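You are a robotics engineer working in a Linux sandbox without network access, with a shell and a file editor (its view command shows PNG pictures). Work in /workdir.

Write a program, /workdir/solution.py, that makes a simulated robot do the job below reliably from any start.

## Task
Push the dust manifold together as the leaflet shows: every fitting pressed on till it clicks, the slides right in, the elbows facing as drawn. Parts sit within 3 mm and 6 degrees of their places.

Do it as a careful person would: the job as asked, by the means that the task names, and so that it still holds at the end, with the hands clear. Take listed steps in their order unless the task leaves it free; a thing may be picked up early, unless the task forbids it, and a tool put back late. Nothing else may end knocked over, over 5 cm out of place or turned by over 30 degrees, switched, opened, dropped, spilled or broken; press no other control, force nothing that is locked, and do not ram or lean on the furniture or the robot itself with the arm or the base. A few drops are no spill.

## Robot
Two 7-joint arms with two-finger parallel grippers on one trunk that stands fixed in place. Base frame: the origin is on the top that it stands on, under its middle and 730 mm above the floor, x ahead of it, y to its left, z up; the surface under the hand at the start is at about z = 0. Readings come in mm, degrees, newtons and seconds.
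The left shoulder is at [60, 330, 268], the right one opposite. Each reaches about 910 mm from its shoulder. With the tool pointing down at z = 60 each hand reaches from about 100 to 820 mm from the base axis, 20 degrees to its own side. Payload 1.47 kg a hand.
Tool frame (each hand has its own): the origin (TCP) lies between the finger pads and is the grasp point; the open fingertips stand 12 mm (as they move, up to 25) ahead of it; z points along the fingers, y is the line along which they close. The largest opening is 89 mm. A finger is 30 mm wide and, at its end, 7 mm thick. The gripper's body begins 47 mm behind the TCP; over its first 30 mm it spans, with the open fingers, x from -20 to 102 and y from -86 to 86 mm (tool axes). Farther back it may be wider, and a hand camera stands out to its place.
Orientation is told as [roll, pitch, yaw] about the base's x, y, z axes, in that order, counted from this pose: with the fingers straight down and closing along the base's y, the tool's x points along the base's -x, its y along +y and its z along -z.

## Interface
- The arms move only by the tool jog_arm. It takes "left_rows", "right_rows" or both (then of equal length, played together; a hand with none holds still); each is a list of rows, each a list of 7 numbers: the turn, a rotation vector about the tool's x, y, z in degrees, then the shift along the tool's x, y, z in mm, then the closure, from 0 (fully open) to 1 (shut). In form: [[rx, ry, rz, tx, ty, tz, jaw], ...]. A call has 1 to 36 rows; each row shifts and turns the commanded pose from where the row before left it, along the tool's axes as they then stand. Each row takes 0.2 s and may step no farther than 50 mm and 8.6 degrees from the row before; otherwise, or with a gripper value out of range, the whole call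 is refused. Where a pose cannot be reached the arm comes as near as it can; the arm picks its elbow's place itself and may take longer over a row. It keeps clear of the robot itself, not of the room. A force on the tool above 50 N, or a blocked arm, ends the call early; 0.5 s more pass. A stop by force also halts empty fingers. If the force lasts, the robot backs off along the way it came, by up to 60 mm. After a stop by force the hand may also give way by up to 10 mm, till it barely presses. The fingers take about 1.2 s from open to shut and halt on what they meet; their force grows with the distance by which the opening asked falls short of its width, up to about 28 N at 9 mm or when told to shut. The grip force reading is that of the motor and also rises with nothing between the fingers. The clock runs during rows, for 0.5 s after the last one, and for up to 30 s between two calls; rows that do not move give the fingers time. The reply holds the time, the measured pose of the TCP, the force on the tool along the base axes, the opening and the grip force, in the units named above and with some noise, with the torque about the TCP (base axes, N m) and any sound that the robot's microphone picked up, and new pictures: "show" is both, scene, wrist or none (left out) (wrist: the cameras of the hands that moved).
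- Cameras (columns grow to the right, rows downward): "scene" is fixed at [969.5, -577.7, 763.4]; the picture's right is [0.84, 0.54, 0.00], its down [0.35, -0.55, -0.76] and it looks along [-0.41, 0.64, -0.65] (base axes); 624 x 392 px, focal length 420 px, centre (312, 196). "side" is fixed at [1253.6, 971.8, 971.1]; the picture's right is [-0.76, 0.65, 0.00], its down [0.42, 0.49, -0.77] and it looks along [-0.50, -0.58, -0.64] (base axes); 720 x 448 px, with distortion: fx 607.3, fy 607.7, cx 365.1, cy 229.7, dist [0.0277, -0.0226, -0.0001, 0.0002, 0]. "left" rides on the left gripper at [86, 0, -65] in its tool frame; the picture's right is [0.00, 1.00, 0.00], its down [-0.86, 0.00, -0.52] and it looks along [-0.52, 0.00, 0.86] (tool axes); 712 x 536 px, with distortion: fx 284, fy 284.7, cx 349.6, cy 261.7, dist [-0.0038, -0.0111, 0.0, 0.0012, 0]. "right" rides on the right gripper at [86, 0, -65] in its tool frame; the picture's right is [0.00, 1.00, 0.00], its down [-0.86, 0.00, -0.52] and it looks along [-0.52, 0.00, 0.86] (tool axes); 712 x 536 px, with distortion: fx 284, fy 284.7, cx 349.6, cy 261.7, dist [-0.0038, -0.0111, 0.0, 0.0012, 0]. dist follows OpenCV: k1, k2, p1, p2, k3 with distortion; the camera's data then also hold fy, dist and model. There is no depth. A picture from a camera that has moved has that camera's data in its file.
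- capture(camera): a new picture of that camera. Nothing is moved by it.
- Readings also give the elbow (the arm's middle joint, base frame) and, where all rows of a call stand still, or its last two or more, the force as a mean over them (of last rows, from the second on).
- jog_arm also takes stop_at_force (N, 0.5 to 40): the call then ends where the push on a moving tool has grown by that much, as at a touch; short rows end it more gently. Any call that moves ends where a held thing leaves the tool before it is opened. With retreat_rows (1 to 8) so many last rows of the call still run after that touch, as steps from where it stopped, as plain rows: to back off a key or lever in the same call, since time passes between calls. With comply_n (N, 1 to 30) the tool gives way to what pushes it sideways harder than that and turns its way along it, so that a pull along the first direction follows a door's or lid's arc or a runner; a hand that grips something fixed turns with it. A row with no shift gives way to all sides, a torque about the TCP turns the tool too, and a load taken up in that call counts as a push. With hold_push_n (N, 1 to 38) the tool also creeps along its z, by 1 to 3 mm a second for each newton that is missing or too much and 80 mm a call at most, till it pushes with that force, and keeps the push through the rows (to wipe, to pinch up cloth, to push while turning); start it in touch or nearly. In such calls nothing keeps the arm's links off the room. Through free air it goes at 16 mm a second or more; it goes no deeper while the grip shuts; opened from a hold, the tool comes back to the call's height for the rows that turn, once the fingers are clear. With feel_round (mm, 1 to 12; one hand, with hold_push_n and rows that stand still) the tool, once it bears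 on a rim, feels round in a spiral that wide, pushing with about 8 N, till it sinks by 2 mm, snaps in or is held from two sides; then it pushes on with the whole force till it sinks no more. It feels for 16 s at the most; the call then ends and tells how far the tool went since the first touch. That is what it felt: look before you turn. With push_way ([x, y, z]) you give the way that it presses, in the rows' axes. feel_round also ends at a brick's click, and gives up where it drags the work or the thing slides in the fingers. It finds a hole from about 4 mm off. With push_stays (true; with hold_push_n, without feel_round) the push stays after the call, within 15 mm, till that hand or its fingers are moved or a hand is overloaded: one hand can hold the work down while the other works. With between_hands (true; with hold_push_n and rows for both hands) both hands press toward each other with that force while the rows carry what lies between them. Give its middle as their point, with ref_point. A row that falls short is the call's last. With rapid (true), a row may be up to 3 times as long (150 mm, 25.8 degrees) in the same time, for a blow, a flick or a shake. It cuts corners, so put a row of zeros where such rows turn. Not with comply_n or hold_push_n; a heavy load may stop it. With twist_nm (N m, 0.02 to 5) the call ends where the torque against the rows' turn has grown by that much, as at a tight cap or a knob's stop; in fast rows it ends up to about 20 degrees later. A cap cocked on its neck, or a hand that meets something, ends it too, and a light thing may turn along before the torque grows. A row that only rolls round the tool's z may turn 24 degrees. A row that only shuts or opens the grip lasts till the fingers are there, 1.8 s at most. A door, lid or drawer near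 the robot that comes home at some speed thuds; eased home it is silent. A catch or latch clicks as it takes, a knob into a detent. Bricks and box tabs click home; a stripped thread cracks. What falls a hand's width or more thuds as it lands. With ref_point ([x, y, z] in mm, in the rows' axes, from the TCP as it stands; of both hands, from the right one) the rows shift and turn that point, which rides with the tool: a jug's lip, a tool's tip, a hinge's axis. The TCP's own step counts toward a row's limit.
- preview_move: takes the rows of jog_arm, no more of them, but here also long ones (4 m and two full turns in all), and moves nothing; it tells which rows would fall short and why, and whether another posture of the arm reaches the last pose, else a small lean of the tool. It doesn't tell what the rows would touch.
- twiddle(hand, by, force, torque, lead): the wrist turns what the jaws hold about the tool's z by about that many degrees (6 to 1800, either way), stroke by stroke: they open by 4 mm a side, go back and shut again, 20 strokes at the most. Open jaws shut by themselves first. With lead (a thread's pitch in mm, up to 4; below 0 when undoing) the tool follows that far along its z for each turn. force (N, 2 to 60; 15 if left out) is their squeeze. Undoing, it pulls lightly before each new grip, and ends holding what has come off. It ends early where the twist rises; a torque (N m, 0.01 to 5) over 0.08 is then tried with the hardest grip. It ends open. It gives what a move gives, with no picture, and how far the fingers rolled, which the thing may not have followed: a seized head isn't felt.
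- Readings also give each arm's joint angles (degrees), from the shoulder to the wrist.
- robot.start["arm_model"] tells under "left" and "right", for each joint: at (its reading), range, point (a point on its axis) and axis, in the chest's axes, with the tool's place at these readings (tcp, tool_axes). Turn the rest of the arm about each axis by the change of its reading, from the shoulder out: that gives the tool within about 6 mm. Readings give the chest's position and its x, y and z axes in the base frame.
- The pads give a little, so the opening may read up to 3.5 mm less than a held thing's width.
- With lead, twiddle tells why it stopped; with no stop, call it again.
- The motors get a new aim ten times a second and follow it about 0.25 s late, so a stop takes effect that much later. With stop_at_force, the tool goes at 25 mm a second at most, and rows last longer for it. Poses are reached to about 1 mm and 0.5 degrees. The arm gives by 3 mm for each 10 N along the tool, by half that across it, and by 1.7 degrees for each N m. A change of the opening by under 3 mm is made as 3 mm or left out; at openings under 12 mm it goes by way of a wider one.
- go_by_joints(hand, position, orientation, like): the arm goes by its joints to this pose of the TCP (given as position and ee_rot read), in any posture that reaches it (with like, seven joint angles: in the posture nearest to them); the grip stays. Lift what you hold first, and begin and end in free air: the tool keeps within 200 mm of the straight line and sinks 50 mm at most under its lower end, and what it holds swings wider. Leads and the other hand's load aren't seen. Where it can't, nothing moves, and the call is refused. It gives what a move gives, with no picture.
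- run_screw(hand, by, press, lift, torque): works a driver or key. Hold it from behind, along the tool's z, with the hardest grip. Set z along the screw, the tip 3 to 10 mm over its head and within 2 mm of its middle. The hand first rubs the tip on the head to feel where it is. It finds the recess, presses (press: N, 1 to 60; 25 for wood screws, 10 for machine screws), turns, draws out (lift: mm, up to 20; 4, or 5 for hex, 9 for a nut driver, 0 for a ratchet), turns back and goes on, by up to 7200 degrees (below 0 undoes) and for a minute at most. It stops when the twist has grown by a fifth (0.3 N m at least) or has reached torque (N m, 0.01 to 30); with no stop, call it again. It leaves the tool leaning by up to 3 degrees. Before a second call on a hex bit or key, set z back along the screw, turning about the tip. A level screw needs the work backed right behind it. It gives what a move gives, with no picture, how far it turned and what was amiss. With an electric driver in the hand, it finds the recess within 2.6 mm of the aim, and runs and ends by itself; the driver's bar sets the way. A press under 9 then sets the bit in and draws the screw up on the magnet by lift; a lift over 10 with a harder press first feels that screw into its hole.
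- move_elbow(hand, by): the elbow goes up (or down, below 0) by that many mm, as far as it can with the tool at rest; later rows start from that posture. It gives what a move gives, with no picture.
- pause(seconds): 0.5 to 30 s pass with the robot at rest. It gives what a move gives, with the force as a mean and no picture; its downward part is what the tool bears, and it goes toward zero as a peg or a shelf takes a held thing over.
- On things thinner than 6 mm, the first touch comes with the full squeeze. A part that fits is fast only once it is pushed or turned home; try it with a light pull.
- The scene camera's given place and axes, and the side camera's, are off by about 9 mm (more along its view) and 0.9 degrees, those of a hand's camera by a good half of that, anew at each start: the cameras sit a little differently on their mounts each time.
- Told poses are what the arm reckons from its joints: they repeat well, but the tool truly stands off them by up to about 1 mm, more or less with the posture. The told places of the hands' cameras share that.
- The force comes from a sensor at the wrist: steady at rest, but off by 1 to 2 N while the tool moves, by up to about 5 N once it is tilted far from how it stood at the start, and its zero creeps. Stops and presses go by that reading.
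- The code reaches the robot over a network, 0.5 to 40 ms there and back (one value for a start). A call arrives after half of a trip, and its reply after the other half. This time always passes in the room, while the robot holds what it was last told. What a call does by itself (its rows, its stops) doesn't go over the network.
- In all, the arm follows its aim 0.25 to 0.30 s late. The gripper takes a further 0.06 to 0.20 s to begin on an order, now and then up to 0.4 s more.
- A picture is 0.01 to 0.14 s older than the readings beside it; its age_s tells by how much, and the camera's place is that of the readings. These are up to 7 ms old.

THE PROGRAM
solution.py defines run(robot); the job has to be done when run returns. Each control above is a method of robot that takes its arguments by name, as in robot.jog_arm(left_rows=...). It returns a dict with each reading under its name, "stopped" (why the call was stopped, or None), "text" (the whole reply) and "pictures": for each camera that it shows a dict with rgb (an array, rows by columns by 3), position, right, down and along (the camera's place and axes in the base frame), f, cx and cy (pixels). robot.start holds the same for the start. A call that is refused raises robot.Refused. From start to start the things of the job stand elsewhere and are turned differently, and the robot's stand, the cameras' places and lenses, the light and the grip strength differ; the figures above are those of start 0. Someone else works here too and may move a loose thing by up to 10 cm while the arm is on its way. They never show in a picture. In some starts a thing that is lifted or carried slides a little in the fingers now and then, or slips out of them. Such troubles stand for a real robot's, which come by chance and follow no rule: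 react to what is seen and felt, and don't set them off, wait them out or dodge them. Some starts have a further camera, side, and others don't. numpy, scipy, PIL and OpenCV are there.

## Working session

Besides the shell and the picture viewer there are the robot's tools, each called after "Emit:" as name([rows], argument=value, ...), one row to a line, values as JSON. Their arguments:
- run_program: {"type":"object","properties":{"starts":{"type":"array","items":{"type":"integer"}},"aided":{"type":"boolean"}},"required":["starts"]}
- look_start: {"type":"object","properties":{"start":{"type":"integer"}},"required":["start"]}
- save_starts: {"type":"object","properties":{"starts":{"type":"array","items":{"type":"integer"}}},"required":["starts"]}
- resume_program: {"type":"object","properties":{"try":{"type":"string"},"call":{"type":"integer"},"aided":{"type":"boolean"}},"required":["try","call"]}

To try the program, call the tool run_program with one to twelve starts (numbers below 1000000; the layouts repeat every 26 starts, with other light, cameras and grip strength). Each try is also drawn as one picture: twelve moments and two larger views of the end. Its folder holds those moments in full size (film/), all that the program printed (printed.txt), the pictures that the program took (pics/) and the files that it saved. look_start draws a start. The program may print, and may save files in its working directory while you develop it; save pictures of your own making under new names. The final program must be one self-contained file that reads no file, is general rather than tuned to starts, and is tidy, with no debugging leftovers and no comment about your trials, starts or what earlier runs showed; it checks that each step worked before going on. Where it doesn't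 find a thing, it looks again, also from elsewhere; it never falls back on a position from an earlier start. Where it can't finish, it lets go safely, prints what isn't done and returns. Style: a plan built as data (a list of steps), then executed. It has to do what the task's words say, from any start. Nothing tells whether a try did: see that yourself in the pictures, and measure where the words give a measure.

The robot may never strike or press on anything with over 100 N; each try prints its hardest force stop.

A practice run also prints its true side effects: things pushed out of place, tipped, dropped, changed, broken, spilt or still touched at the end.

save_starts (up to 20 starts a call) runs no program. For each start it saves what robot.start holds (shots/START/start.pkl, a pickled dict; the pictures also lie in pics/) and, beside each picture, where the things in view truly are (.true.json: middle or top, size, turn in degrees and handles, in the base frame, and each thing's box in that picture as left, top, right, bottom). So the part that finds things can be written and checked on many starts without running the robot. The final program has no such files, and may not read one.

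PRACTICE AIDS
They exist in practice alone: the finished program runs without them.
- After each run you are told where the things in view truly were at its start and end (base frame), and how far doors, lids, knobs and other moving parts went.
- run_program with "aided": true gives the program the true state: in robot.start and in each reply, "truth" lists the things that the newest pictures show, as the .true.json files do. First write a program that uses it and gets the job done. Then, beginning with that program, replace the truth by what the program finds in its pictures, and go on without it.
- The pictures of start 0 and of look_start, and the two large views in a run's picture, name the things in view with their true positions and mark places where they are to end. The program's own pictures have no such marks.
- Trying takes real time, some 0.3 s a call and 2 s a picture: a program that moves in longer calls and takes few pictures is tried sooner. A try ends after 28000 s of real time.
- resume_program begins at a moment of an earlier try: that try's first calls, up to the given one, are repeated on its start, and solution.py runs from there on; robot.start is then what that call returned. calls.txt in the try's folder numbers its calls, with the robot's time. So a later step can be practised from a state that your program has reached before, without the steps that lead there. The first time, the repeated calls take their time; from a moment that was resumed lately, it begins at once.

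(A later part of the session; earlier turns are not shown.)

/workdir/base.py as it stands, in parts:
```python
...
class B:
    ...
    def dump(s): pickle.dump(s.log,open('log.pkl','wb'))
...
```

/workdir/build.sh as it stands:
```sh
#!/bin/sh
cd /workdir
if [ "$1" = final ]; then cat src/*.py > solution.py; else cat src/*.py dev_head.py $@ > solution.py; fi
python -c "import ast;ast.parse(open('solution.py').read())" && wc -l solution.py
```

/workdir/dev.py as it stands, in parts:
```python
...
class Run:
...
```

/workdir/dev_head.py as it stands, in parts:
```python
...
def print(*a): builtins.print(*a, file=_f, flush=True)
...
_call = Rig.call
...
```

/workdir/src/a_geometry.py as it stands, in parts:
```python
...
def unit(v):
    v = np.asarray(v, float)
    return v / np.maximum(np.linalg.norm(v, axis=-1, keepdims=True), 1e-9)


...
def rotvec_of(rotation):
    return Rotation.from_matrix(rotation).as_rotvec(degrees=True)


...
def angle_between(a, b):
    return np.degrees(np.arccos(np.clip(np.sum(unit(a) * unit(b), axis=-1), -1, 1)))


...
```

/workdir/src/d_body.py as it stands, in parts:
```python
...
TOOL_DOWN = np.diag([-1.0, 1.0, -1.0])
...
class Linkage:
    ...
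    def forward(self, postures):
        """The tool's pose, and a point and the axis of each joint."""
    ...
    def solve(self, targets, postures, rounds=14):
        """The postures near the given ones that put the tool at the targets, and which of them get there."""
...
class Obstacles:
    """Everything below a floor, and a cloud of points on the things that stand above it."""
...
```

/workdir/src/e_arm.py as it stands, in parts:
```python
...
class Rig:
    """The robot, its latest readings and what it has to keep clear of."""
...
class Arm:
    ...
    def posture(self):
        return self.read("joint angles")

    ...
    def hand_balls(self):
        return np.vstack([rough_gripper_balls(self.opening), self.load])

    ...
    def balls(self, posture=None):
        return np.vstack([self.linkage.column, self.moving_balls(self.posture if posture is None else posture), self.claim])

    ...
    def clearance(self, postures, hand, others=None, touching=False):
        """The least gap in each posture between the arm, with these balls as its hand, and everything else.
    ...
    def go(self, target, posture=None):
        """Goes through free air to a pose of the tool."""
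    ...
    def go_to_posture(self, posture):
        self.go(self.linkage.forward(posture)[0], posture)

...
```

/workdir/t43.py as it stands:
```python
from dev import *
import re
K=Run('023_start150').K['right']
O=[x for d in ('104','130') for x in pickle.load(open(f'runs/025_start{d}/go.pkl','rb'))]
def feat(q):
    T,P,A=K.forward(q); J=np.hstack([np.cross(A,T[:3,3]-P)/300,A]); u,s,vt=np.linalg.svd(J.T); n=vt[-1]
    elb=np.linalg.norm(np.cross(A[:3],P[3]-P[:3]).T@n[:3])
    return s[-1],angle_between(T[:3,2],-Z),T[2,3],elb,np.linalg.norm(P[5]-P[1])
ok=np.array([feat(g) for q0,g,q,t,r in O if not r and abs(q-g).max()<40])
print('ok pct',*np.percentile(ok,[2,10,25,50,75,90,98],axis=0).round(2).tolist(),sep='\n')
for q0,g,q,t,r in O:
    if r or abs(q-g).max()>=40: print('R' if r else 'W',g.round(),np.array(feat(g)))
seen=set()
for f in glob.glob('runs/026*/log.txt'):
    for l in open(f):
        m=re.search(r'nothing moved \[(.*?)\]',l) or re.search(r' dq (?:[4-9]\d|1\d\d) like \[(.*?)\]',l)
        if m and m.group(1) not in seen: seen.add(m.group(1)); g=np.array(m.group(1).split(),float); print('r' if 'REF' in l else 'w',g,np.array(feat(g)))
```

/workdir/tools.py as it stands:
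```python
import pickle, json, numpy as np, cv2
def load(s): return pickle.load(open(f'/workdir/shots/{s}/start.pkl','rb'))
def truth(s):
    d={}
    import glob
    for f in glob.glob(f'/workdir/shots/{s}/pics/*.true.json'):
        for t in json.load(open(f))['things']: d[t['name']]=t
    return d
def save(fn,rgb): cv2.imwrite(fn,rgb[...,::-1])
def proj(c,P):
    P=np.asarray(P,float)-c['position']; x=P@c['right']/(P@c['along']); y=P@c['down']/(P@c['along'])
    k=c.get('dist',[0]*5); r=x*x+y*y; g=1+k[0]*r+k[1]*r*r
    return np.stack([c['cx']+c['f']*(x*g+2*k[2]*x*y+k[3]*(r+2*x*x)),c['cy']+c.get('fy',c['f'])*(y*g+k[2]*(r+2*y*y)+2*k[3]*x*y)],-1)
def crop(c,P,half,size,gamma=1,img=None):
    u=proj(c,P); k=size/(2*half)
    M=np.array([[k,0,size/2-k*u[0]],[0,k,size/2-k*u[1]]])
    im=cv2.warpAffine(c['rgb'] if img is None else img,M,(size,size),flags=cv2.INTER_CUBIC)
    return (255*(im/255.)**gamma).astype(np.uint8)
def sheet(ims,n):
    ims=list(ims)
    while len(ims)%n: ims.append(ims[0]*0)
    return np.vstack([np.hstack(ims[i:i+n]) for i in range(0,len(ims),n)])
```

```bash
cd /workdir && export OMP_NUM_THREADS=1 OPENBLAS_NUM_THREADS=1 && python t43.py; python - <<'P'
from dev import *
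O=[x for d in ('104','130') for x in pickle.load(open(f'runs/025_start{d}/go.pkl','rb'))]
dq=np.array([abs(q-g).max() for q0,g,q,t,r in O if not r])
print(len(O),len(dq),np.percentile(dq,[5,25,50,75,90,95,99]).round(1))
for q0,g,q,t,r in O:
    if not r and abs(q-g).max()>=25: print(q0.round(),g.round(),q.round(),round(t,1))
print(set(r for *_,r in O if r))
R=Run('023_start150'); print(R.start['arm_model']['right'])
P
```

```text
ok pct
[0.02, 36.65, 430.99, 0.91, 482.76]
[0.06, 61.59, 491.09, 2.69, 521.53]
[0.1, 77.19, 581.37, 6.57, 553.21]
[0.15, 96.02, 716.07, 14.21, 588.02]
[0.25, 112.86, 858.14, 28.74, 615.72]
[0.3, 129.29, 952.43, 40.28, 632.11]
[0.37, 144.44, 1041.52, 52.14, 641.01]
R [ -4.   4.   6.  55. -31.   3. -98.] [  0.1  118.96 979.52  10.27 624.27]
W [-24.  -3.   2. 113. -38. -40. -25.] [  0.18 101.92 628.09   9.27 458.93]
R [-16.  23.  15.  60. 166.  49. -29.] [  0.27 145.26 797.02  46.44 615.39]
W [-39.   2. -26. 114. -48. -61. -44.] [  0.29 107.42 604.17   7.89 457.  ]
R [ -4.  -3. -35.  81. -28.  -7.  16.] [  0.04 107.28 843.44  11.42 566.87]
R [ -15.  -15.   35.  115. -167.   62.  -72.] [  0.43 139.18 697.5   62.21 451.13]
R [ -16.   10.   12.   69. -169.   33.   33.] [  0.29 131.98 795.97  27.36 596.78]
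R [ -1.  -2.  33.  69.  47.  48. -73.] [  0.21  77.2  764.87   6.89 596.84]
W [  20.    5.   -4.   89.  -36.   -5. -118.] [  0.05  90.   670.11  15.84 544.68]
W [-17.   6.  23.  79.  56.   5. -47.] [  0.11  92.53 712.61  17.86 572.74]
R [  31.   -5.  -17.  102. -170.   90.   82.] [  0.49 166.45 827.16  15.67 502.79]
R [  22.    7.   14.   96. -166.   49.   89.] [  0.4  124.39 633.56  22.61 523.92]
R [-17.  33.  -2.  75. 123.  73. -82.] [  0.35 112.28 508.83  63.91 583.53]
W [ -8.   2.  14.  69. -13.  36.  37.] [  0.25  73.31 741.61   6.55 597.03]
r [ 89. -27.   8.  79. -64.  58. -17.] [  0.31  94.52 893.64  81.36 573.22]
r [102. -26.  23.  69. -51.  83.   8.] [  0.23  77.49 847.79  79.85 597.45]
w [ 20.   7.  -4.  87. -73.  19. -48.] [  0.2   80.91 585.56  19.54 550.72]
w [ 38. -23.   8.  88.  64.   9.  84.] [  0.17 110.1  895.01  63.7  547.72]
r [ -8.  35.  33.  82.  49. 103.  64.] [  0.33  75.52 332.33  78.13 565.11]
r [ 6. 23. -1. 92. 28. 83. 58.] [  0.35  31.9  208.8   59.01 535.31]
w [ 44.  -7.   2.  86. -19.  38.  89.] [  0.32  65.14 667.29  22.36 553.68]
r [ 25.   9.   5.  76. -38.  24.  63.] [  0.24  75.96 654.35  23.82 580.95]
r [  0. -19.  18.  89.  67.  26. -91.] [  0.24  95.24 810.65  61.93 544.68]
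r [ 84. -17. -26.  87.  75.  14.  36.] [  0.18 105.91 824.21  59.47 550.72]
r [ 26.   7.   2.  67. -30.  37.  29.] [  0.25  73.61 714.97  17.77 601.76]
r [ 33.  26.   5.  88. -50.  27.  73.] [  0.27  50.15 310.08  57.98 547.72]
r [ 73.  13. -76. 119.  62.  66.  29.] [  0.18  42.12 235.39 114.95 435.62]
r [ -9. -18.  36. 122.  25.  80. -29.] [  0.4   15.34 284.97  75.12 422.97]
r [   4.    7.   -9.  131.   72.   67. -140.] [  0.46  60.18 182.39  23.57 383.41]
r [ 20.  -7.   8.  65. -65.  22.  15.] [  0.21 111.21 940.52  20.28 605.89]
r [-42.   7.  17.  86. -63.  22.   3.] [  0.22  76.98 591.14  20.62 553.68]
r [-43.  -7.  10.  64. -31.  61.   2.] [  0.22  69.11 790.33  20.69 607.89]
r [ 14.  -7.  14.  74. -46.  42. -73.] [  0.28  82.74 792.48  22.01 585.89]
r [  87.    9.  -60.   85. -125.  -15.  128.] [  0.07  80.34 541.46  10.89 556.61]
r [-92.  -8.  -2.  65. -39.  55.  89.] [  0.24  77.05 824.1   23.27 605.89]
r [-47.  -9.  -3.  66. -38.  54.  89.] [  0.25  77.36 826.29  26.46 603.85]
r [106.  -8. -20.  91. -35. 164.  96.] [  0.34  70.09 537.77  27.47 538.47]
r [36. -7.  5. 87. 28. 31. 50.] [  0.27  72.42 690.03  22.34 550.72]
r [ 70.  -8. -10.  75.  62.  21. -80.] [  0.21 102.44 862.78  24.71 583.44]
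r [ 65.   7. -10. 112.  55.  14. -46.] [  0.17  53.52 337.61  22.7  463.95]
r [ 75.   7. -10. 117.  81. -14. -19.] [  0.02  59.69 322.72  19.85 443.86]
r [ 32.  -7.  -2.  65. -74.  20. -33.] [  0.19 114.62 945.92  19.85 605.89]
r [  11.    3.   -5.  122. -121.  -55.   60.] [  0.3   47.33 274.82   9.65 422.96]
r [ 28.   7.  -5. 118. -91. -23.  17.] [  0.07  57.5  302.25  22.26 439.75]
r [ 40.  30.   4.  72.  -2.  78. -18.] [  0.25   0.07 253.85  59.59 590.65]
r [ 19.  -8.  -9.  77. -65.  17.  68.] [  0.18 102.7  852.2   24.41 578.42]
r [   3.    7.    5.  123.   64.   98. -129.] [  0.49  76.48 282.35  22.8  418.68]
w [109. -51. -19. 122. -90.  58. -27.] [  0.43  86.5  675.45 158.07 422.96]
w [109. -49.  -5. 137. -75.  65. -61.] [  0.46  73.88 532.3  153.76 355.79]
r [ 49.  34.  15. 102.  11. -33. 151.] [  0.24  76.74 310.99  53.61 501.5 ]
r [ 68. -11.   4.  70.  56.  12.  49.] [  0.16 113.66 951.93  31.87 595.23]
r [ 49.   7. -17.  65. -41.  28.  67.] [  0.21  87.24 779.51  17.71 605.89]
r [ 30.  17.  -2. 100. -38.  16.  76.] [  0.21  51.09 332.78  44.99 508.57]
r [ 47.  29. -16.  92. -59. -12.  59.] [  0.07  65.33 325.43  13.06 535.31]
r [-11.  -7.  -1.  87. -45.  24. -68.] [  0.23  82.8  723.85  22.15 550.72]
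r [ -23.   -9.   -0.   65.  -22.   62. -102.] [  0.23  65.4  783.59  26.56 605.89]
r [  14.    4.   -2.  127. -139.  -35.  -81.] [  0.19  30.12 169.98  12.34 401.28]
r [ 27.   9.   1. 122. -95. -14. -38.] [  0.02  49.32 229.49  27.04 422.96]
w [ -78.   60.   54.  139. -118.  -53.  170.] [  0.35  95.   233.88 150.41 346.4 ]
r [ 70.  31.  34. 102. -30.  65. -67.] [  0.35  13.9   95.62  87.46 501.51]
r [ 50.  19.  48. 119. -25.  46. -13.] [  0.33   5.94 126.21  78.05 435.62]
r [ 51.  16.  45. 121. -33.  49. -10.] [  0.34  13.46 126.26  67.28 427.22]
r [ 68.  32.  38. 100. -32.  69. 113.] [  0.35  15.13 106.84  90.6  508.58]
r [  7.  15.  -9.  75.  89.  90. 155.] [  0.31  86.67 602.01  35.19 583.44]
r [ -8.  -7.  -2.  87. -46.  26.  43.] [  0.24  81.65 717.82  22.14 550.72]
w [-23.  -9.   0.  65. -22.  63.  91.] [  0.23  64.46 779.39  26.56 605.89]
460 451 [ 0.5  1.6  3.5  6.9 11.4 15.2 42.6]
[ -11.   -8.  -16.   99.  -79.  -13. -104.] [-24.  -3.   2. 113. -38. -40. -25.] [-120.  -25.   76.  107.  -43.  -55.    8.] 3.0
[ 20.  10. -23.  88. -56. -17. 163.] [-39.   2. -26. 114. -48. -61. -44.] [-38. -18. -12. 118. 131.  39. 137.] 5.2
[-14.   4.  32.  55.  11.  72. -57.] [ -5.  -1. -27.  94.  -5.  51. -27.] [-36.  -1.   3.  94.  -4.  52. -28.] 1.9
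[ 37.  -1.   8.  83.  50.  62. -78.] [  20.    5.   -4.   89.  -36.   -5. -118.] [-47.  17.  76.  82. -82.   9. -89.] 3.3
[  -8.   -5.   20.   79.   37.   88. -107.] [-17.   6.  23.  79.  56.   5. -47.] [ 31.   7. -32.  77.  70.  10. -55.] 2.4
[  -6.    2.   13.   76. -167.   20.  -44.] [ 17.  -0. -18.  77. -51.  16. -10.] [-10.  -0.   9.  77. -50.  16. -11.] 3.0
[21. -4. -5. 51. 92. 34. 67.] [ -16.   -2.   19.   61.   -8.   45. -125.] [  11.   -2.   -7.   61.  -10.   46. -124.] 4.5
[ 28.   9.  -4.  42.  16.  73. 114.] [ -8.   2.  14.  69. -13.  36.  37.] [123. -35. -69.  65. -81.  60.  60.] 2.7
{'go_by_joints was refused: it found no way there; nothing moved'}
{'at': [45.11, 5.17, 4.78, 95.57, -0.43, 79.32, -130.1], 'range': [[-175.0, 175.0], [-116.0, 118.0], [-175.0, 175.0], [-3.0, 181.0], [-175.0, 175.0], [-95.0, 178.0], [-175.0, 175.0]], 'point': [[60.0, -330.0, 0.0], [60.0, -330.0, 0.0], [78.6, -311.3, 291.8], [112.3, -271.3, 287.1], [338.6, -3.0, 299.5], [338.6, -3.0, 299.5], [387.4, 55.1, 202.5]], 'axis': [[0.0, 0.0, 1.0], [-0.7085, 0.7058, 0.0], [0.0636, 0.0639, 0.9959], [-0.7645, 0.6446, 0.0075], [0.6322, 0.7521, -0.1861], [-0.7655, 0.6435, 0.0001], [-0.0006, -0.0006, -1.0]], 'slides': [False, False, False, False, False, False, False], 'tcp': [387.3, 55.0, 52.7], 'tool_axes': [[-1.0, -0.0008, 0.0006], [-0.0008, 1.0, -0.0006], [-0.0006, -0.0006, -1.0]]}
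```

```bash
cd /workdir && export OMP_NUM_THREADS=1 OPENBLAS_NUM_THREADS=1 && cat > t44.py <<'P'
from dev import *
K=Run('023_start150').K['right']
O=[x for d in ('104','130') for x in pickle.load(open(f'runs/025_start{d}/go.pkl','rb'))]
ok=[(q0,g,q) for q0,g,q,t,r in O if not r]
Q0,G,Q=map(np.array,zip(*ok))
def per(x,name):
    ps=np.linspace(1,40,8000); s=np.array([abs(np.exp(2j*np.pi*x/p).mean()) for p in ps]); i=s.argmax()
    print(name,'best period %.3f strength %.2f'%(ps[i],s[i]))
for j in range(7): per(Q[:,j],'q%d'%(j+1))
for j in range(7): print(j+1,np.percentile(abs(Q-G)[:,j],[25,50,75,90,97]).round(2))
for j in range(7): per((Q-Q0)[:,j],'q-q0 %d'%(j+1))
def swivel(q):
    T,P,A=K.forward(q); s,e,w=P[1],P[3],P[5]; u=unit(w-s); r=unit(Z-u*u[2]); v=e-s; v=v-u*(v@u); return np.degrees(np.arctan2(np.cross(r,v)@u,r@v))
S=np.array([swivel(q) for q in Q]); SG=np.array([swivel(q) for q in G]); per(S,'swivel'); print(np.percentile(abs(S-SG),[25,50,75,90,97]).round(2))
P
python t44.py
```

```text
q1 best period 36.202 strength 0.12
q2 best period 40.000 strength 0.35
q3 best period 3.170 strength 0.11
q4 best period 1.707 strength 0.11
q5 best period 23.696 strength 0.13
q6 best period 39.883 strength 0.19
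q7 best period 25.739 strength 0.15
1 [ 1.01  2.66  5.86 10.63 16.26]
2 [0.05 0.11 0.22 0.36 0.76]
3 [ 1.31  3.17  6.29 10.84 17.17]
4 [0.08 0.18 0.35 0.66 1.28]
5 [0.29 0.7  1.47 2.92 6.65]
6 [0.11 0.24 0.47 0.72 1.17]
7 [0.19 0.49 1.24 2.62 7.18]
q-q0 1 best period 40.000 strength 0.15
q-q0 2 best period 40.000 strength 0.28
q-q0 3 best period 40.000 strength 0.20
q-q0 4 best period 1.239 strength 0.09
q-q0 5 best period 1.834 strength 0.11
q-q0 6 best period 6.168 strength 0.13
q-q0 7 best period 1.278 strength 0.13
swivel best period 40.000 strength 0.81
[0.16 0.46 0.9  1.61 2.9 ]
```

```bash
cd /workdir && export OMP_NUM_THREADS=1 OPENBLAS_NUM_THREADS=1 && cat >> t44.py <<'P'
good=abs(Q-G).max(1)<25
def null(q):
    T,P,A=K.forward(q); J=np.hstack([np.cross(A,T[:3,3]-P)/300,A]); n=np.linalg.svd(J.T)[2][-1]; return n*np.sign(n[2])
N=np.array([null(g) for g in G]); s=((Q-G)*N).sum(1)
print('along null pct',np.percentile(s[good],[2,10,25,50,75,90,98]).round(1),'residual',np.percentile(np.linalg.norm(Q-G-s[:,None]*N,axis=1)[good],[25,50,75,90]).round(2))
for name,v in (('to start',((Q0-G)*N).sum(1)),('to zero',(-G*N).sum(1)),('swivel',SG),('q3',G[:,2]),('q1',G[:,0]),('q5',G[:,4]),('q7',G[:,6])):
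    print(name,np.corrcoef(s[good],v[good])[0,1].round(2))
for lo,hi in ((0,3),(3,6),(6,10),(10,16),(16,25),(25,50)):
    m=good&(abs(G[:,1])>=lo)&(abs(G[:,1])<hi); print(lo,hi,m.sum(),np.percentile(abs(s[m]),[25,50,75,90,100]).round(1), np.percentile(abs(S-SG)[m],[25,50,75,90,100]).round(1))
P
python t44.py | tail -16; grep -h -i -m3 "another posture\|other posture" -r runs/*/printed.txt | head
```

```text
swivel best period 40.000 strength 0.81
[0.16 0.46 0.9  1.61 2.9 ]
along null pct [-18.2  -9.2  -4.3   0.4   4.9  11.7  21.3] residual [0.39 0.61 1.03 2.03]
to start 0.45
to zero 0.35
swivel -0.09
q3 -0.29
q1 0.21
q5 0.11
q7 -0.01
0 3 143 [ 2.9  7.4 13.5 18.5 31. ] [0.1 0.2 0.4 0.7 1.9]
3 6 83 [ 3.8  8.3 11.9 18.3 35.6] [0.4 0.6 0.9 1.2 4.3]
6 10 55 [ 2.1  4.9  8.5 11.3 27.5] [0.4 0.7 1.1 1.4 2.9]
10 16 72 [ 1.5  3.2  6.1  8.8 23.2] [0.3 0.6 1.2 2.  5.3]
16 25 65 [ 0.9  2.   3.3  5.5 10.6] [0.2 0.5 1.  2.  5.3]
25 50 25 [ 1.1  3.1  5.8  6.8 12.8] [0.5 1.4 1.8 3.  3.5]
```

```bash
cd /workdir && export OMP_NUM_THREADS=1 OPENBLAS_NUM_THREADS=1 && cat >> t44.py <<'P'
def fit(F,name):
    c=np.linalg.lstsq(F[good],s[good],rcond=None)[0]; r=s[good]-F[good]@c; print(name,'R2 %.2f'%(1-r.var()/s[good].var()),np.round(c,2).tolist())
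fit(np.hstack([N,N*G]),'rest'); fit(N*(Q0-G),'start'); fit(np.hstack([N,N*G,N*Q0]),'both')
ts=((Q0-G)*N).sum(1)
for lo,hi in ((-200,-40),(-40,-20),(-20,-10),(-10,-5),(-5,0),(0,5),(5,10),(10,20),(20,40),(40,200)):
    m=good&(ts>=lo)&(ts<hi); print(lo,hi,m.sum(),np.percentile(s[m],[5,25,50,75,95]).round(1))
P
python t44.py | tail -13
```

```text
rest R2 0.19 [-1.83, 7.69, -1.85, 34.01, -1.58, 6.99, -4.46, -0.15, 0.94, -0.26, -0.69, -0.09, -0.13, -0.06]
start R2 0.32 [0.32, -0.42, 0.22, 0.5, 0.1, -0.0, 0.07]
both R2 0.40 [-3.06, 8.5, -2.67, -6.93, -2.23, 0.99, -5.48, -0.36, 1.07, -0.37, -0.6, -0.14, 0.07, -0.08, 0.32, -0.01, 0.15, 0.57, 0.08, -0.09, 0.05]
-200 -40 25 [-15.   -8.4  -4.5  -2.    0.9]
-40 -20 50 [-20.9  -7.4  -3.9  -1.2   3.2]
-20 -10 54 [-17.6 -10.5  -5.3  -2.1   1.4]
-10 -5 38 [-13.1  -8.6  -5.9  -2.    5.5]
-5 0 42 [-6.3 -4.1 -2.   0.8  4.5]
0 5 35 [-2.2  1.   2.9  5.4 10.5]
5 10 44 [-6.8  1.2  5.2  7.5 14.2]
10 20 52 [-3.8  0.8  6.2 12.8 17.3]
20 40 62 [-0.7  0.8  3.9 11.8 23.1]
40 200 40 [-2.4  1.   3.7  8.8 20.4]
```

```bash
cd /workdir && ls runs/026_start153 && sed -n 1,12p runs/026_start153/calls.txt | cut -c1-260; grep -c go_by runs/026_*/calls.txt; grep -c REFUSED runs/026_*/log.txt; grep -n -B3 -A4 REFUSED runs/026_start147/log.txt | cut -c1-200 | sed -n 1,60p
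```

```text
calls.txt
film
film.png
log.txt
pics
printed.txt
solution.py
states.pkl
1 2.1 s jog_arm
2 3.3 s go_by_joints
3 3.3 s capture
4 6.4 s go_by_joints
5 6.5 s capture
6 9.6 s go_by_joints
7 9.6 s capture
8 11.2 s go_by_joints
9 11.2 s capture
10 14.3 s go_by_joints
11 14.4 s capture
12 17.5 s go_by_joints
runs/026_start139/calls.txt:353
runs/026_start147/calls.txt:240
runs/026_start153/calls.txt:406
runs/026_start154/calls.txt:371
runs/026_start139/log.txt:13
runs/026_start147/log.txt:8
runs/026_start153/log.txt:16
runs/026_start154/log.txt:24
90-       . #64 PIC 25 left
91-       < check_grasp 0.55 0.55 [ 0.3 -0.7  0.6] [-0.3 -0.6  0. ] err [0.6 1.  1.4] tilt 99.4/100 yaw -92.5/87.0 
92-   > seat 
93:     REFUSED go_by_joints go_by_joints was refused: it found no way there; nothing moved [   3.    7.    5.  123.   64.   98. -129.]
94-     . #65 139s go_ l [421.7, -119.0, 151.3] F [0.3, -0.3, -0.3] w 36.5  dq 0 
95-     . #66 142s go_ l [380.9, 51.4, 283.1] F [-0.8, -0.3, 0.0] w 36.5  dq 1 
96-     . #67 144s go_ l [377.1, 51.2, 191.3] F [-0.2, -0.2, 0.6] w 36.5  dq 0 
97-     . #68 146s jog l [377.1, 51.4, 147.8] F [-0.5, -0.1, 0.0] w 36.5 stop=5  
--
1105-       < check_grasp 0.55 0.55 [ 0.6 -0.8 -0.2] [-0.5 -0.3  0. ] err [-0.3 -1.5  0.8] tilt 133.7/134 yaw 146.6/45.0 
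1106-   > hand_over 
1107-     . #768 1143s go_ l [544.0, 174.8, 163.4] F [0.1, -0.6, -0.5] w 37.2  dq 0 
1108:     REFUSED go_by_joints go_by_joints was refused: it found no way there; nothing moved [ 49.  34.  15. 102.  11. -33. 151.]
1109-     . #769 1146s go_ l [576.7, -121.0, 212.1] F [-0.2, 0.3, 0.7] w 37.2  dq 2 
1110-     . #770 1149s go_ l [451.4, -318.4, 318.9] F [-0.2, 0.0, 1.4] w 37.2  dq 5 
1111-     . #771 1150s go_ l [451.0, -318.3, 189.3] F [-0.3, 0.1, 1.1] w 37.2  dq 1 
1112-     > check_grasp
--
1135-     . #788 1179s go_ r [490.3, -16.8, 270.1] F [0.0, -0.2, -0.4] w 34.1  dq 0 
1136-     . #789 1182s jog r [490.6, -17.0, 226.0] F [0.1, -0.4, -0.3] w 34.1 stop=5  
1137-     > call_helper 
1138:       REFUSED go_by_joints go_by_joints was refused: it found no way there; nothing moved [ 68. -11.   4.  70.  56.  12.  49.]
1139-       . #790 1185s go_ l [222.7, -79.2, 900.3] F [-0.2, 0.2, 0.9] w 49.7  dq 0 
1140-       . #791 1187s go_ l [222.3, -104.7, 951.3] F [-0.4, 0.5, 1.2] w 49.7  dq 0 
1141-       . #792 1190s go_ l [242.7, -15.0, 574.0] F [0.0, 0.5, 1.5] w 49.7  dq 6 
1142-       . #793 1191s go_ l [344.3, 5.0, 266.5] F [-0.1, 0.3, -0.3] w 49.7  dq 4 
--
1236-       . #852 PIC 160 left
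1237-       < check_grasp 0.68 [-0.   0.5 -0.1] [0.4 0.  0.2] err [ 0.2  1.1 -0. ] tilt 59.0/59 yaw 130.4/-49.0 
1238-     . #853 1288s jog r [389.7, -209.3, 788.1] F [-0.8, 0.5, -1.0] w 54.0   
1239:     REFUSED go_by_joints go_by_joints was refused: it found no way there; nothing moved [ 49.   7. -17.  65. -41.  28.  67.]
1240-     . #854 1290s go_ r [507.4, -190.6, 849.5] F [-0.9, 0.4, -1.1] w 54.0  dq 3 
1241-     . #855 1291s go_ r [610.8, -4.9, 780.1] F [-0.8, 0.1, -1.0] w 54.0  dq 1 
1242-     . #856 1294s go_ r [353.6, 287.9, 451.4] F [-2.0, 0.5, -1.6] w 54.0  dq 4 
1243-     . #857 1296s go_ r [427.4, 227.8, 263.1] F [-1.9, 0.4, -1.6] w 54.0  dq 4 
--
1257-     . #867 1311s go_ l [522.1, 512.1, 439.3] F [-0.2, -0.5, 0.0] w 58.3  dq 0 
1258-     . #868 1313s go_ l [347.3, 535.2, 786.8] F [0.0, 0.4, 0.0] w 58.3  dq 1 
1259-   > seat 
1260:     REFUSED go_by_joints go_by_joints was refused: it found no way there; nothing moved [ 30.  17.  -2. 100. -38.  16.  76.]
1261:     REFUSED go_by_joints go_by_joints was refused: it found no way there; nothing moved [ 47.  29. -16.  92. -59. -12.  59.]
1262-     . #869 1314s go_ r [542.9, 242.8, 281.3] F [-2.3, 0.5, -1.8] w 41.5  dq 4 
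1263-     . #870 1315s go_ r [623.2, 172.3, 317.1] F [-1.5, 0.1, -1.5] w 41.5  dq 3 
1264-     . #871 1317s go_ r [683.4, 6.3, 335.2] F [-0.5, 0.7, -1.8] w 41.5  dq 1 
1265-     . #872 1320s go_ r [462.1, -151.5, 289.4] F [0.5, 0.1, -1.0] w 41.5  dq 0 
1266-     . #873 1322s jog r [462.4, -151.7, 245.0] F [0.3, 0.2, -0.8] w 41.5 stop=5  
1267-     > call_helper 
1268:       REFUSED go_by_joints go_by_joints was refused: it found no way there; nothing moved [-11.  -7.  -1.  87. -45.  24. -68.]
1269:       REFUSED go_by_joints go_by_joints was refused: it found no way there; nothing moved [ -23.   -9.   -0.   65.  -22.   62. -102.]
1270-       . #874 1324s go_ l [412.9, 582.6, 786.6] F [0.2, 0.7, -0.1] w 58.3  dq 1 
1271-       . #875 1326s go_ l [484.5, 592.7, 783.9] F [0.1, 0.8, -0.1] w 58.3  dq 5 
1272-       . #876 1327s go_ l [637.8, 475.9, 726.2] F [-0.4, 1.0, 0.1] w 58.3  dq 29 like [-11.  -7.  -1.  87. -45.  24. -68.] got [ 18.  -8. -26.  86. -52.  27. -64.] 
1273-       . #877 1329s go_ l [712.9, 210.4, 425.3] F [0.0, 0.8, 0.8] w 58.3  dq 3 
```

```bash
cd /workdir && export OMP_NUM_THREADS=1 OPENBLAS_NUM_THREADS=1 && cat > t45.py <<'P'
from dev import *
K=Run('023_start150').K['right']
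O=[x for d in ('104','130') for x in pickle.load(open(f'runs/025_start{d}/go.pkl','rb'))]
def f(q0,g):
    T=K.forward(np.linspace(q0,g,40))[0]; p=T[:,:3,3]
    return '%4.0f mm %3.0f deg bulge %3.0f sink %3.0f'%(np.linalg.norm(p[0]-p[-1]),np.linalg.norm(rotvec_of(T[0,:3,:3].T@T[-1,:3,:3])),np.linalg.norm(p-np.linspace(p[0],p[-1],40),axis=1).max(),p[[0,-1],2].min()-p[:,2].min())
for q0,g,q,t,r in O:
    if r or abs(q-g).max()>=40:
        s,ok=K.solve(K.forward(g)[0][None],q0[None],60)
        print('R' if r else 'W',q0.round(),g.round(),f(q0,g),ok[0],abs(s[0]-g).max().round())
d=[]
for q0,g,q,t,r in O:
    if not r and abs(q-g).max()<40:
        s,ok=K.solve(K.forward(g)[0][None],q0[None],60); d.append((ok[0],abs(s[0]-g).max(),abs(q-g).max(),t,abs(q-q0).max()))
d=np.array(d); print(d[:,0].mean(),np.percentile(d[:,1],[10,25,50,75,90]))
for lo,hi in ((0,5),(5,10),(10,20),(20,40),(40,80),(80,400)):
    m=(d[:,1]>=lo)&(d[:,1]<hi); print(lo,hi,m.sum(),np.percentile(d[m,2],[10,50,90]).round(1))
P
python t45.py
```

```text
R [   1.  -10.   -0.   42.   -0.  100. -137.] [ -4.   4.   6.  55. -31.   3. -98.]  250 mm  72 deg bulge  73 sink   0 True 14.0
W [ -11.   -8.  -16.   99.  -79.  -13. -104.] [-24.  -3.   2. 113. -38. -40. -25.]   75 mm 122 deg bulge  26 sink   0 True 71.0
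R [ 16.  13.  -4.  56. 103.   4.  16.] [-16.  23.  15.  60. 166.  49. -29.]  146 mm  37 deg bulge  68 sink  21 False 1.0
W [ 20.  10. -23.  88. -56. -17. 163.] [-39.   2. -26. 114. -48. -61. -44.]  574 mm 162 deg bulge  81 sink   0 True 215.0
R [-32.  -0. -22.  36. -66.  83. 171.] [ -4.  -3. -35.  81. -28.  -7.  16.]  449 mm 152 deg bulge  96 sink   0 False 126.0
R [ -8.  -3.   7.  57. -27.  43.  84.] [ -15.  -15.   35.  115. -167.   62.  -72.]  324 mm  87 deg bulge 110 sink   0 True 202.0
R [-26.   3.  -3.  58. -64.  53.   4.] [ -16.   10.   12.   69. -169.   33.   33.]  389 mm  87 deg bulge  62 sink   0 False 6.0
R [-13.  -3.  34.  53.  22.  82. -88.] [ -1.  -2.  33.  69.  47.  48. -73.]  129 mm  42 deg bulge  14 sink   0 True 6.0
W [ 37.  -1.   8.  83.  50.  62. -78.] [  20.    5.   -4.   89.  -36.   -5. -118.]  429 mm 130 deg bulge 106 sink  16 True 5.0
W [  -8.   -5.   20.   79.   37.   88. -107.] [-17.   6.  23.  79.  56.   5. -47.]  376 mm 115 deg bulge  76 sink   0 True 4.0
R [   2.   -4.  -12.   65. -170.   19.   -4.] [  31.   -5.  -17.  102. -170.   90.   82.]  202 mm 107 deg bulge  35 sink   0 False 19.0
R [ 14.   2.  -0.  87. -33.  36.  75.] [  22.    7.   14.   96. -166.   49.   89.]  254 mm 121 deg bulge  72 sink   7 False 5.0
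R [ 28.   9.  -4.  42.  16.  73. 114.] [-17.  33.  -2.  75. 123.  73. -82.]  493 mm 103 deg bulge 123 sink   0 True 144.0
W [ 28.   9.  -4.  42.  16.  73. 114.] [ -8.   2.  14.  69. -13.  36.  37.]  280 mm  93 deg bulge  29 sink   0 False 133.0
0.874439461883408 [  2.71   6.92  16.49  50.72 179.33]
0 5 85 [0.3 2.5 5.6]
5 10 75 [ 0.9  5.1 10.1]
10 20 88 [ 0.8  4.7 12.7]
20 40 67 [ 0.8  2.4 12.3]
40 80 39 [ 0.7  3.6 12.3]
80 400 92 [ 0.7  3.7 10.6]
```

```bash
cd /workdir && cat > x3.py <<'P'

def run(robot):
    rig=Rig(robot); rig.obstacles=Obstacles([],floor=100); rng=np.random.default_rng(int(abs(robot.start['right_position'][0])*10)); out=[]
    a,o=rig.arms[1],rig.arms[0]
    o.go_to_posture(np.array([-60,-10,0,42,0,100,o.posture[6]]))
    def go(g,like,tag):
        T=a.linkage.forward(g)[0]; q0=a.posture; t=rig.reading['t']; k={} if like is None else dict(like=like.tolist()); t0=time.time()
        try: r=_call(rig,'go_by_joints',hand='right',position=T[:3,3].tolist(),orientation=Rotation.from_matrix(T[:3,:3]@TOOL_DOWN).as_euler('xyz',True).tolist(),**k)
        except Halt as e: r='REF'
        out.append((q0,g,a.posture,rig.reading['t']-t,r,tag,time.time()-t0)); pickle.dump(out,open('go.pkl','wb'))
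        return not r and abs(a.posture-g).max()<35
    def back(p):
        for i in range(4):
            if abs(a.posture-p).max()<3: return True
            go(p,p,'back')
        return abs(a.posture-p).max()<20
    t0=time.time()
    while time.time()-t0<600:
        p=np.array([rng.uniform(-30,20),-10,0,42,0,100,np.clip(a.posture[6]+rng.normal(0,40),-150,150)])
        g=np.array([p[0]+rng.normal(0,20),rng.choice([-9,-7,7,9]),rng.normal(0,8),rng.uniform(62,90),rng.choice([-1,1])*rng.uniform(20,70),rng.uniform(15,65),np.clip(p[6]+rng.normal(0,70),-160,160)])
        if a.clearance(np.linspace(p,g,10),a.hand_balls(),o.balls()).min()<15: continue
        if not back(p): continue
        if go(g,g,'first'):
            if rng.random()<.15: go(g,g,'again'); go(g,g,'again2')
            continue
        for tag in 'same','like+','both+','none','likecur','q2far':
            if not back(p): break
            n=rng.normal(0,1,7)
            if tag=='same': go(g,g,tag)
            elif tag=='like+': go(g,g+n,tag)
            elif tag=='both+': go(g+n,g+n,tag)
            elif tag=='none': go(g,None,tag)
            elif tag=='likecur': go(g,p,tag)
            else: h=g.copy(); h[1]=-20; go(h,h,tag)
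P
./build.sh x3.py
```

```text
2596 solution.py
```

Emit:
run_program(starts=[104,130], aided=true)

```text
start 104: the program ran to its end; ended at 883 s after 1132 calls; force stops 0; side effects: none; picture: runs/027_start104/film.png
truly, at the start (base frame, mm): dust manifold chamber middle [445.0, 135.0, 39.0], turned 87.0 degrees; red gate slide middle [613.0, -107.0, 20.0], turned 85.0 degrees; yellow gate slide middle [624.0, -267.0, 20.0], turned -118.0 degrees; blue gate slide middle [602.0, -178.0, 20.0], turned 81.0 degrees; red blast gate middle [451.0, -187.0, 31.0], turned -87.0 degrees; large riser pipe middle [501.0, 429.0, 31.0], turned 78.0 degrees; large pipe elbow middle [531.0, 501.0, 41.0], turned 88.0 degrees; yellow blast gate middle [387.0, -314.0, 27.0], turned -142.0 degrees; medium riser pipe middle [405.0, 423.0, 27.0], turned -123.0 degrees; medium pipe elbow middle [634.0, 259.0, 17.0], turned -49.0 degrees; blue blast gate middle [505.0, -288.0, 31.0], turned 129.0 degrees; small riser pipe middle [401.0, 568.0, 23.0], turned -6.0 degrees; small pipe elbow middle [644.0, 550.0, 23.0], turned -103.0 degrees; green blanking cap middle [372.0, -219.0, 19.0], turned 112.0 degrees; vacuum hose adaptor middle [511.0, -93.0, 31.0], turned 148.0 degrees; pipe fitting board middle [529.0, 447.0, 11.0], turned 88.0 degrees
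truly, at the end (base frame, mm): dust manifold chamber middle [445.0, 135.0, 39.0], turned 87.0 degrees; red gate slide middle [613.0, -107.0, 20.0], turned 85.0 degrees; yellow gate slide middle [624.0, -267.0, 20.0], turned -118.0 degrees; blue gate slide middle [602.0, -178.0, 20.0], turned 81.0 degrees; red blast gate middle [451.0, -187.0, 31.0], turned -87.0 degrees; large riser pipe middle [501.0, 429.0, 31.0], turned 78.0 degrees; large pipe elbow middle [531.0, 501.0, 41.0], turned 88.0 degrees; yellow blast gate middle [387.0, -314.0, 27.0], turned -142.0 degrees; medium riser pipe middle [405.0, 423.0, 27.0], turned -123.0 degrees; medium pipe elbow middle [634.0, 259.0, 17.0], turned -49.0 degrees; blue blast gate middle [505.0, -288.0, 31.0], turned 129.0 degrees; small riser pipe middle [401.0, 568.0, 23.0], turned -6.0 degrees; small pipe elbow middle [644.0, 550.0, 23.0], turned -103.0 degrees; green blanking cap middle [372.0, -219.0, 19.0], turned 112.0 degrees; vacuum hose adaptor middle [511.0, -93.0, 31.0], turned 148.0 degrees

start 130: the program ran to its end; ended at 877 s after 1086 calls; force stops 0; side effects: none; picture: runs/027_start130/film.png
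truly, at the start (base frame, mm): dust manifold chamber middle [445.0, 135.0, 39.0], turned 87.0 degrees; red gate slide middle [613.0, -107.0, 20.0], turned 85.0 degrees; yellow gate slide middle [625.0, -267.0, 20.0], turned -118.0 degrees; blue gate slide middle [602.0, -178.0, 20.0], turned 81.0 degrees; red blast gate middle [451.0, -187.0, 31.0], turned -87.0 degrees; large riser pipe middle [501.0, 430.0, 31.0], turned 79.0 degrees; large pipe elbow middle [531.0, 501.0, 41.0], turned 88.0 degrees; yellow blast gate middle [387.0, -314.0, 27.0], turned -142.0 degrees; medium riser pipe middle [405.0, 423.0, 27.0], turned -123.0 degrees; medium pipe elbow middle [634.0, 259.0, 17.0], turned -49.0 degrees; blue blast gate middle [505.0, -288.0, 31.0], turned 129.0 degrees; small riser pipe middle [401.0, 568.0, 23.0], turned -6.0 degrees; small pipe elbow middle [644.0, 550.0, 23.0], turned -103.0 degrees; green blanking cap middle [372.0, -219.0, 19.0], turned 112.0 degrees; vacuum hose adaptor middle [511.0, -93.0, 31.0], turned 148.0 degrees; manifold leaflet middle [209.0, 58.0, 133.0], turned 87.0 degrees
truly, at the end (base frame, mm): dust manifold chamber middle [445.0, 135.0, 39.0], turned 87.0 degrees; red gate slide middle [613.0, -107.0, 20.0], turned 85.0 degrees; yellow gate slide middle [625.0, -267.0, 20.0], turned -118.0 degrees; blue gate slide middle [602.0, -178.0, 20.0], turned 81.0 degrees; red blast gate middle [451.0, -187.0, 31.0], turned -87.0 degrees; large riser pipe middle [501.0, 430.0, 31.0], turned 79.0 degrees; large pipe elbow middle [531.0, 501.0, 41.0], turned 88.0 degrees; yellow blast gate middle [387.0, -314.0, 27.0], turned -142.0 degrees; medium riser pipe middle [405.0, 423.0, 27.0], turned -123.0 degrees; medium pipe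 elbow middle [634.0, 259.0, 17.0], turned -49.0 degrees; blue blast gate middle [505.0, -288.0, 31.0], turned 129.0 degrees; small riser pipe middle [401.0, 568.0, 23.0], turned -6.0 degrees; small pipe elbow middle [644.0, 550.0, 23.0], turned -103.0 degrees; green blanking cap middle [372.0, -219.0, 19.0], turned 112.0 degrees; vacuum hose adaptor middle [511.0, -93.0, 31.0], turned 148.0 degrees
```

```bash
cd /workdir && export OMP_NUM_THREADS=1 OPENBLAS_NUM_THREADS=1 && cat > t46.py <<'P'
from dev import *
from collections import defaultdict
O=[x for d in ('104','130') for x in pickle.load(open(f'runs/027_start{d}/go.pkl','rb'))]
S=defaultdict(list)
for q0,g,q,t,r,tag,real in O: S[tag].append((r=='REF',(not r) and abs(q-g).max()>=35,abs(q-g).max(),real,t))
for k,v in S.items():
    v=np.array(v,float); ok=(v[:,0]+v[:,1])==0
    print(k,len(v),'ref',int(v[:,0].sum()),'wild',int(v[:,1].sum()),'dq',np.percentile(v[ok,2],[25,50,90]).round(1) if ok.any() else '', 'real ok %.2f bad %.2f'%(np.median(v[ok,3]) if ok.any() else 0,np.median(v[~ok,3]) if (~ok).any() else 0))
n=0
for i,(q0,g,q,t,r,tag,real) in enumerate(O):
    if tag=='first' and (r or abs(q-g).max()>=35):
        res=[]
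        for x in O[i+1:i+20]:
            if x[5]=='first': break
            if x[5]!='back': res.append('R' if x[4] else '%.0f'%abs(x[2]-x[1]).max())
        print(q0.round().astype(int),g.round().astype(int),'R' if r else q.round().astype(int),*res); n+=1
        if n>30: break
P
python t46.py
```

```text
back 1324 ref 0 wild 0 dq [3.8 5.3 7.7] real ok 0.52 bad 0.00
first 168 ref 111 wild 7 dq [0.9 1.9 6.1] real ok 1.45 bad 0.08
same 118 ref 111 wild 7 dq  real ok 0.00 bad 0.08
like+ 118 ref 111 wild 7 dq  real ok 0.00 bad 0.08
both+ 118 ref 109 wild 6 dq [2.6 3.7 4.6] real ok 1.19 bad 0.08
none 118 ref 111 wild 6 dq [4.1 4.1 4.1] real ok 2.00 bad 0.08
likecur 118 ref 111 wild 6 dq [14.4 14.4 14.4] real ok 2.07 bad 0.08
q2far 118 ref 64 wild 6 dq [0.9 1.4 3.3] real ok 1.37 bad 0.08
again 8 ref 0 wild 0 dq [0.7 1.9 3.5] real ok 0.48 bad 0.00
again2 8 ref 0 wild 0 dq [0.7 1.9 3.5] real ok 0.50 bad 0.00
[   0  -10    0   41    0  101 -150] [ -16   -9    7   68   41   39 -160] R R R R R R 3
[  12  -10   -3   43   -2  100 -149] [  -7   -7    5   78   47   54 -160] R R R R
[  15  -11    0   43    0  100 -150] [  3   7   1  85 -39  22 -99] R R R 5 R R R
[  13  -10    1   43    0  100 -150] [  2  -9 -24  76  62  34 -90] R R R R R R R
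[  -2  -10    0   42    0  100 -112] [   3   -9   16   81  -45   18 -147] R R R R R R R
[ -6 -10  -2  41  -2 100 -94] [-22  -7   2  88  32  15 -60] R R R R
[-11 -10  -3  42  -2 100 -63] [ -23   -9  -10   65  -32   49 -144] R R R R
[ 10 -10  -4  42  -3 100 -69] [ 32   9   3  65  46  33 -34] R R R R
[  4 -11   5  43   4  99 148] [ 36  -7  -8  77 -66  54 160] R R R R
[ -3 -10   0  43   0 100 150] [-3  7 -1 70 54 20 85] R R R R R R 1
[ -5 -10   5  42   3 100  61] [ 12  -7  -6  78 -57  48 -22] R R R R
[  0 -10   3  43   2 100  18] [10 -7 -1 80 46 20 31] R R R R
[-19 -10  -1  42  -1 100   4] [-11   7   0  66  53  46  12] R R R R R R 3
[  9 -10   1  43   0 100  23] [ 15   7  -2  70  50  19 -33] R R R R R R 2
[-13 -10  -4  42  -3 100 -38] [-52  -9  -5  88  54  45  35] R R R R
[  6 -10   0  42   0 100 -59] [  -3   -9    0   74   34   28 -118] R R R R R R 65
[ -16  -10    0   42    1  100 -146] [ -22   -9   -1   85   65   31 -160] R R R R R R R
[-11  -9   1  40   0 101 -85] [   5    7   -6   71  -45   38 -158] R R R R R R 2
[  17  -10   -4   43   -3  100 -149] [  9  -7   5  63 -51  47 -98] R R R R
[  -4  -11   -1   43   -1  100 -150] [ -26   -7    8   86  -66   59 -160] R R R R R R R
[ 10 -10   0  42   0 100 -55] [ -14   -7    1   80   30   33 -102] R R R R R R R
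[ -28  -10   -1   42   -1  100 -119] [ -32    9   -7   74  -57   39 -160] R R R R R R R
[   7  -10    0   42    0  100 -150] [ 52  -9  -9  82  63  44 -30] R R R R R R R
[ -13   -9    1   40    0  101 -118] [   1    7  -13   78   49   17 -160] R R R R R R R
[   8  -10    0   42    0  100 -116] [ -20   -7   -5   79  -51   36 -127] R R R R R R R
[   0  -10    4   42    3  100 -151] [  -4    9   -9   66  -69   43 -160] R R R R
[ -20  -10   -1   42   -1  100 -150] [ -45    7  -11   62  -43   39 -160] R R R R R R 2
[   1  -11    1   43    0   99 -126] [  17   -7    9   65  -30   49 -154] R R R R R R 0
[ 11 -10   0  43   0 100 -25] [ -18    7    6   68   70   63 -154] R R R R R R 5
[  -8  -10    0   42    0  100 -108] [ -3  -9   0  80  64  21 -74] R R R R R R R
[ -21   -9    0   40    0  101 -150] [   0   -9   18   85   26   39 -123] R R R R R R R
```

```bash
cd /workdir && export OMP_NUM_THREADS=1 OPENBLAS_NUM_THREADS=1 && cat > t47.py <<'P'
from dev import *
K=Run('023_start150').K['right']
O=[x for d in ('104','130') for x in pickle.load(open(f'runs/027_start{d}/go.pkl','rb')) if x[5] in('first','q2far')]
O+=[x for d in ('104','130') for x in pickle.load(open(f'runs/027_start{d}/go.pkl','rb')) if x[5] in('back',) and abs(x[0]-x[1]).max()>25]
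O+=[x+('x2',0) for d in ('104','130') for x in pickle.load(open(f'runs/025_start{d}/go.pkl','rb'))]
rows=[]
for q0,g,q,t,r,tag,real in O:
    T,P,A=K.forward(np.linspace(q0,g,40)); p=T[:,:3,3]
    tilt=angle_between(T[:,:3,2],-Z)
    f=dict(len=np.linalg.norm(p[0]-p[-1]),rot=np.linalg.norm(rotvec_of(T[0,:3,:3].T@T[-1,:3,:3])),bulge=np.linalg.norm(p-np.linspace(p[0],p[-1],40),axis=1).max(),sink=p[[0,-1],2].min()-p[:,2].min(),rise=p[:,2].max()-p[[0,-1],2].max(),dz=p[-1,2]-p[0,2],
        wdz=P[-1,5,2]-P[0,5,2],wbelow=p[[0,-1],2].min()-P[:,5,2].min(),ebelow=p[[0,-1],2].min()-P[:,3,2].min(),edz=P[-1,3,2]-P[0,3,2],tilt=tilt[-1],dtilt=tilt[-1]-tilt[0],z=p[-1,2],zlow=p[[0,-1],2].min(),wz=P[-1,5,2],wsink=P[[0,-1],5,2].min()-P[:,5,2].min(),dq4=g[3]-q0[3],dq6=g[5]-q0[5])
    rows.append((bool(r) or abs(q-g).max()>=35,tag,f))
for tags in (('first','q2far'),('first','q2far','back','x2')):
    R=[x for x in rows if x[1] in tags]; y=np.array([x[0] for x in R]); print(tags,len(y),y.sum())
    for k in R[0][2]:
        v=np.array([x[2][k] for x in R]); best=min((min(((v>c)!=y).sum(),((v<c)!=y).sum()),c) for c in np.unique(v))
        print('  %-7s errors %d at %.0f'%(k,*best),np.percentile(v[y],[5,50,95]).round(),np.percentile(v[~y],[5,50,95]).round())
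pickle.dump((O,rows),open('/tmp/go_rows.pkl','wb'))
P
python t47.py
```

```text
('first', 'q2far') 286 188
  len     errors 78 at 403 [139. 247. 414.] [169. 305. 496.]
  rot     errors 95 at 31 [ 38.  68. 146.] [ 32.  73. 146.]
  bulge   errors 96 at 36 [ 35.  58. 106.] [33. 57. 86.]
  sink    errors 99 at 7 [0. 0. 0.] [0. 0. 0.]
  rise    errors 99 at 36 [ 0.  0. 18.] [0. 0. 0.]
  dz      errors 62 at -167 [-152.   23.  150.] [-314. -110.  230.]
  wdz     errors 52 at -65 [-242. -129.  -71.] [-293. -160.  -34.]
  wbelow  errors 4 at -46 [-40.  -9.  46.] [-142.  -69.  -47.]
  ebelow  errors 60 at 76 [ 85. 223. 229.] [-74. 126. 229.]
  edz     errors 91 at -16 [-16.  -4.  -0.] [-16.  -5.  -0.]
  tilt    errors 55 at 69 [ 70.  88. 107.] [ 44.  74. 117.]
  dtilt   errors 55 at 21 [22. 40. 59.] [-4. 26. 69.]
  z       errors 62 at 622 [637. 812. 940.] [ 475.  678. 1019.]
  zlow    errors 62 at 622 [637. 788. 790.] [475. 678. 790.]
  wz      errors 51 at 832 [655. 768. 827.] [603. 737. 864.]
  wsink   errors 188 at 0 [0. 0. 0.] [0. 0. 0.]
  dq4     errors 91 at 29 [22. 35. 46.] [21. 29. 46.]
  dq6     errors 81 at -44 [-82. -64. -44.] [-79. -53. -37.]
('first', 'q2far', 'back', 'x2') 927 202
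  len     errors 202 at 4 [133. 253. 424.] [ 90. 285. 561.]
  rot     errors 202 at 6 [ 38.  72. 152.] [ 27.  72. 161.]
  bulge   errors 202 at 0 [ 34.  59. 107.] [  4.  46. 116.]
  sink    errors 202 at 0 [0. 0. 0.] [0. 0. 1.]
  rise    errors 181 at 0 [ 0.  0. 18.] [0. 0. 7.]
  dz      errors 202 at -578 [-154.   20.  153.] [-274.    0.  304.]
  wdz     errors 168 at -77 [-243. -128.  -71.] [-241.    6.  260.]
  wbelow  errors 202 at -247 [-40.  -7.  57.] [-145.  -50.  144.]
  ebelow  errors 202 at -269 [ 57. 223. 230.] [-98. 106. 319.]
  edz     errors 202 at -101 [-16.  -4.  -0.] [-24.   1.  34.]
  tilt    errors 202 at 13 [ 71.  88. 112.] [ 48.  81. 132.]
  dtilt   errors 146 at 28 [22. 40. 59.] [-56.  -2.  58.]
  z       errors 202 at 384 [630. 803. 941.] [ 469.  789. 1000.]
  zlow    errors 202 at 277 [605. 788. 790.] [443. 647. 877.]
  wz      errors 202 at 423 [630. 761. 826.] [539. 745. 897.]
  wsink   errors 202 at 0 [0. 0. 0.] [0. 0. 0.]
  dq4     errors 118 at 29 [20. 35. 46.] [-42.  -1.  39.]
  dq6     errors 117 at -54 [-83. -64. -38.] [-65.   3.  65.]
```

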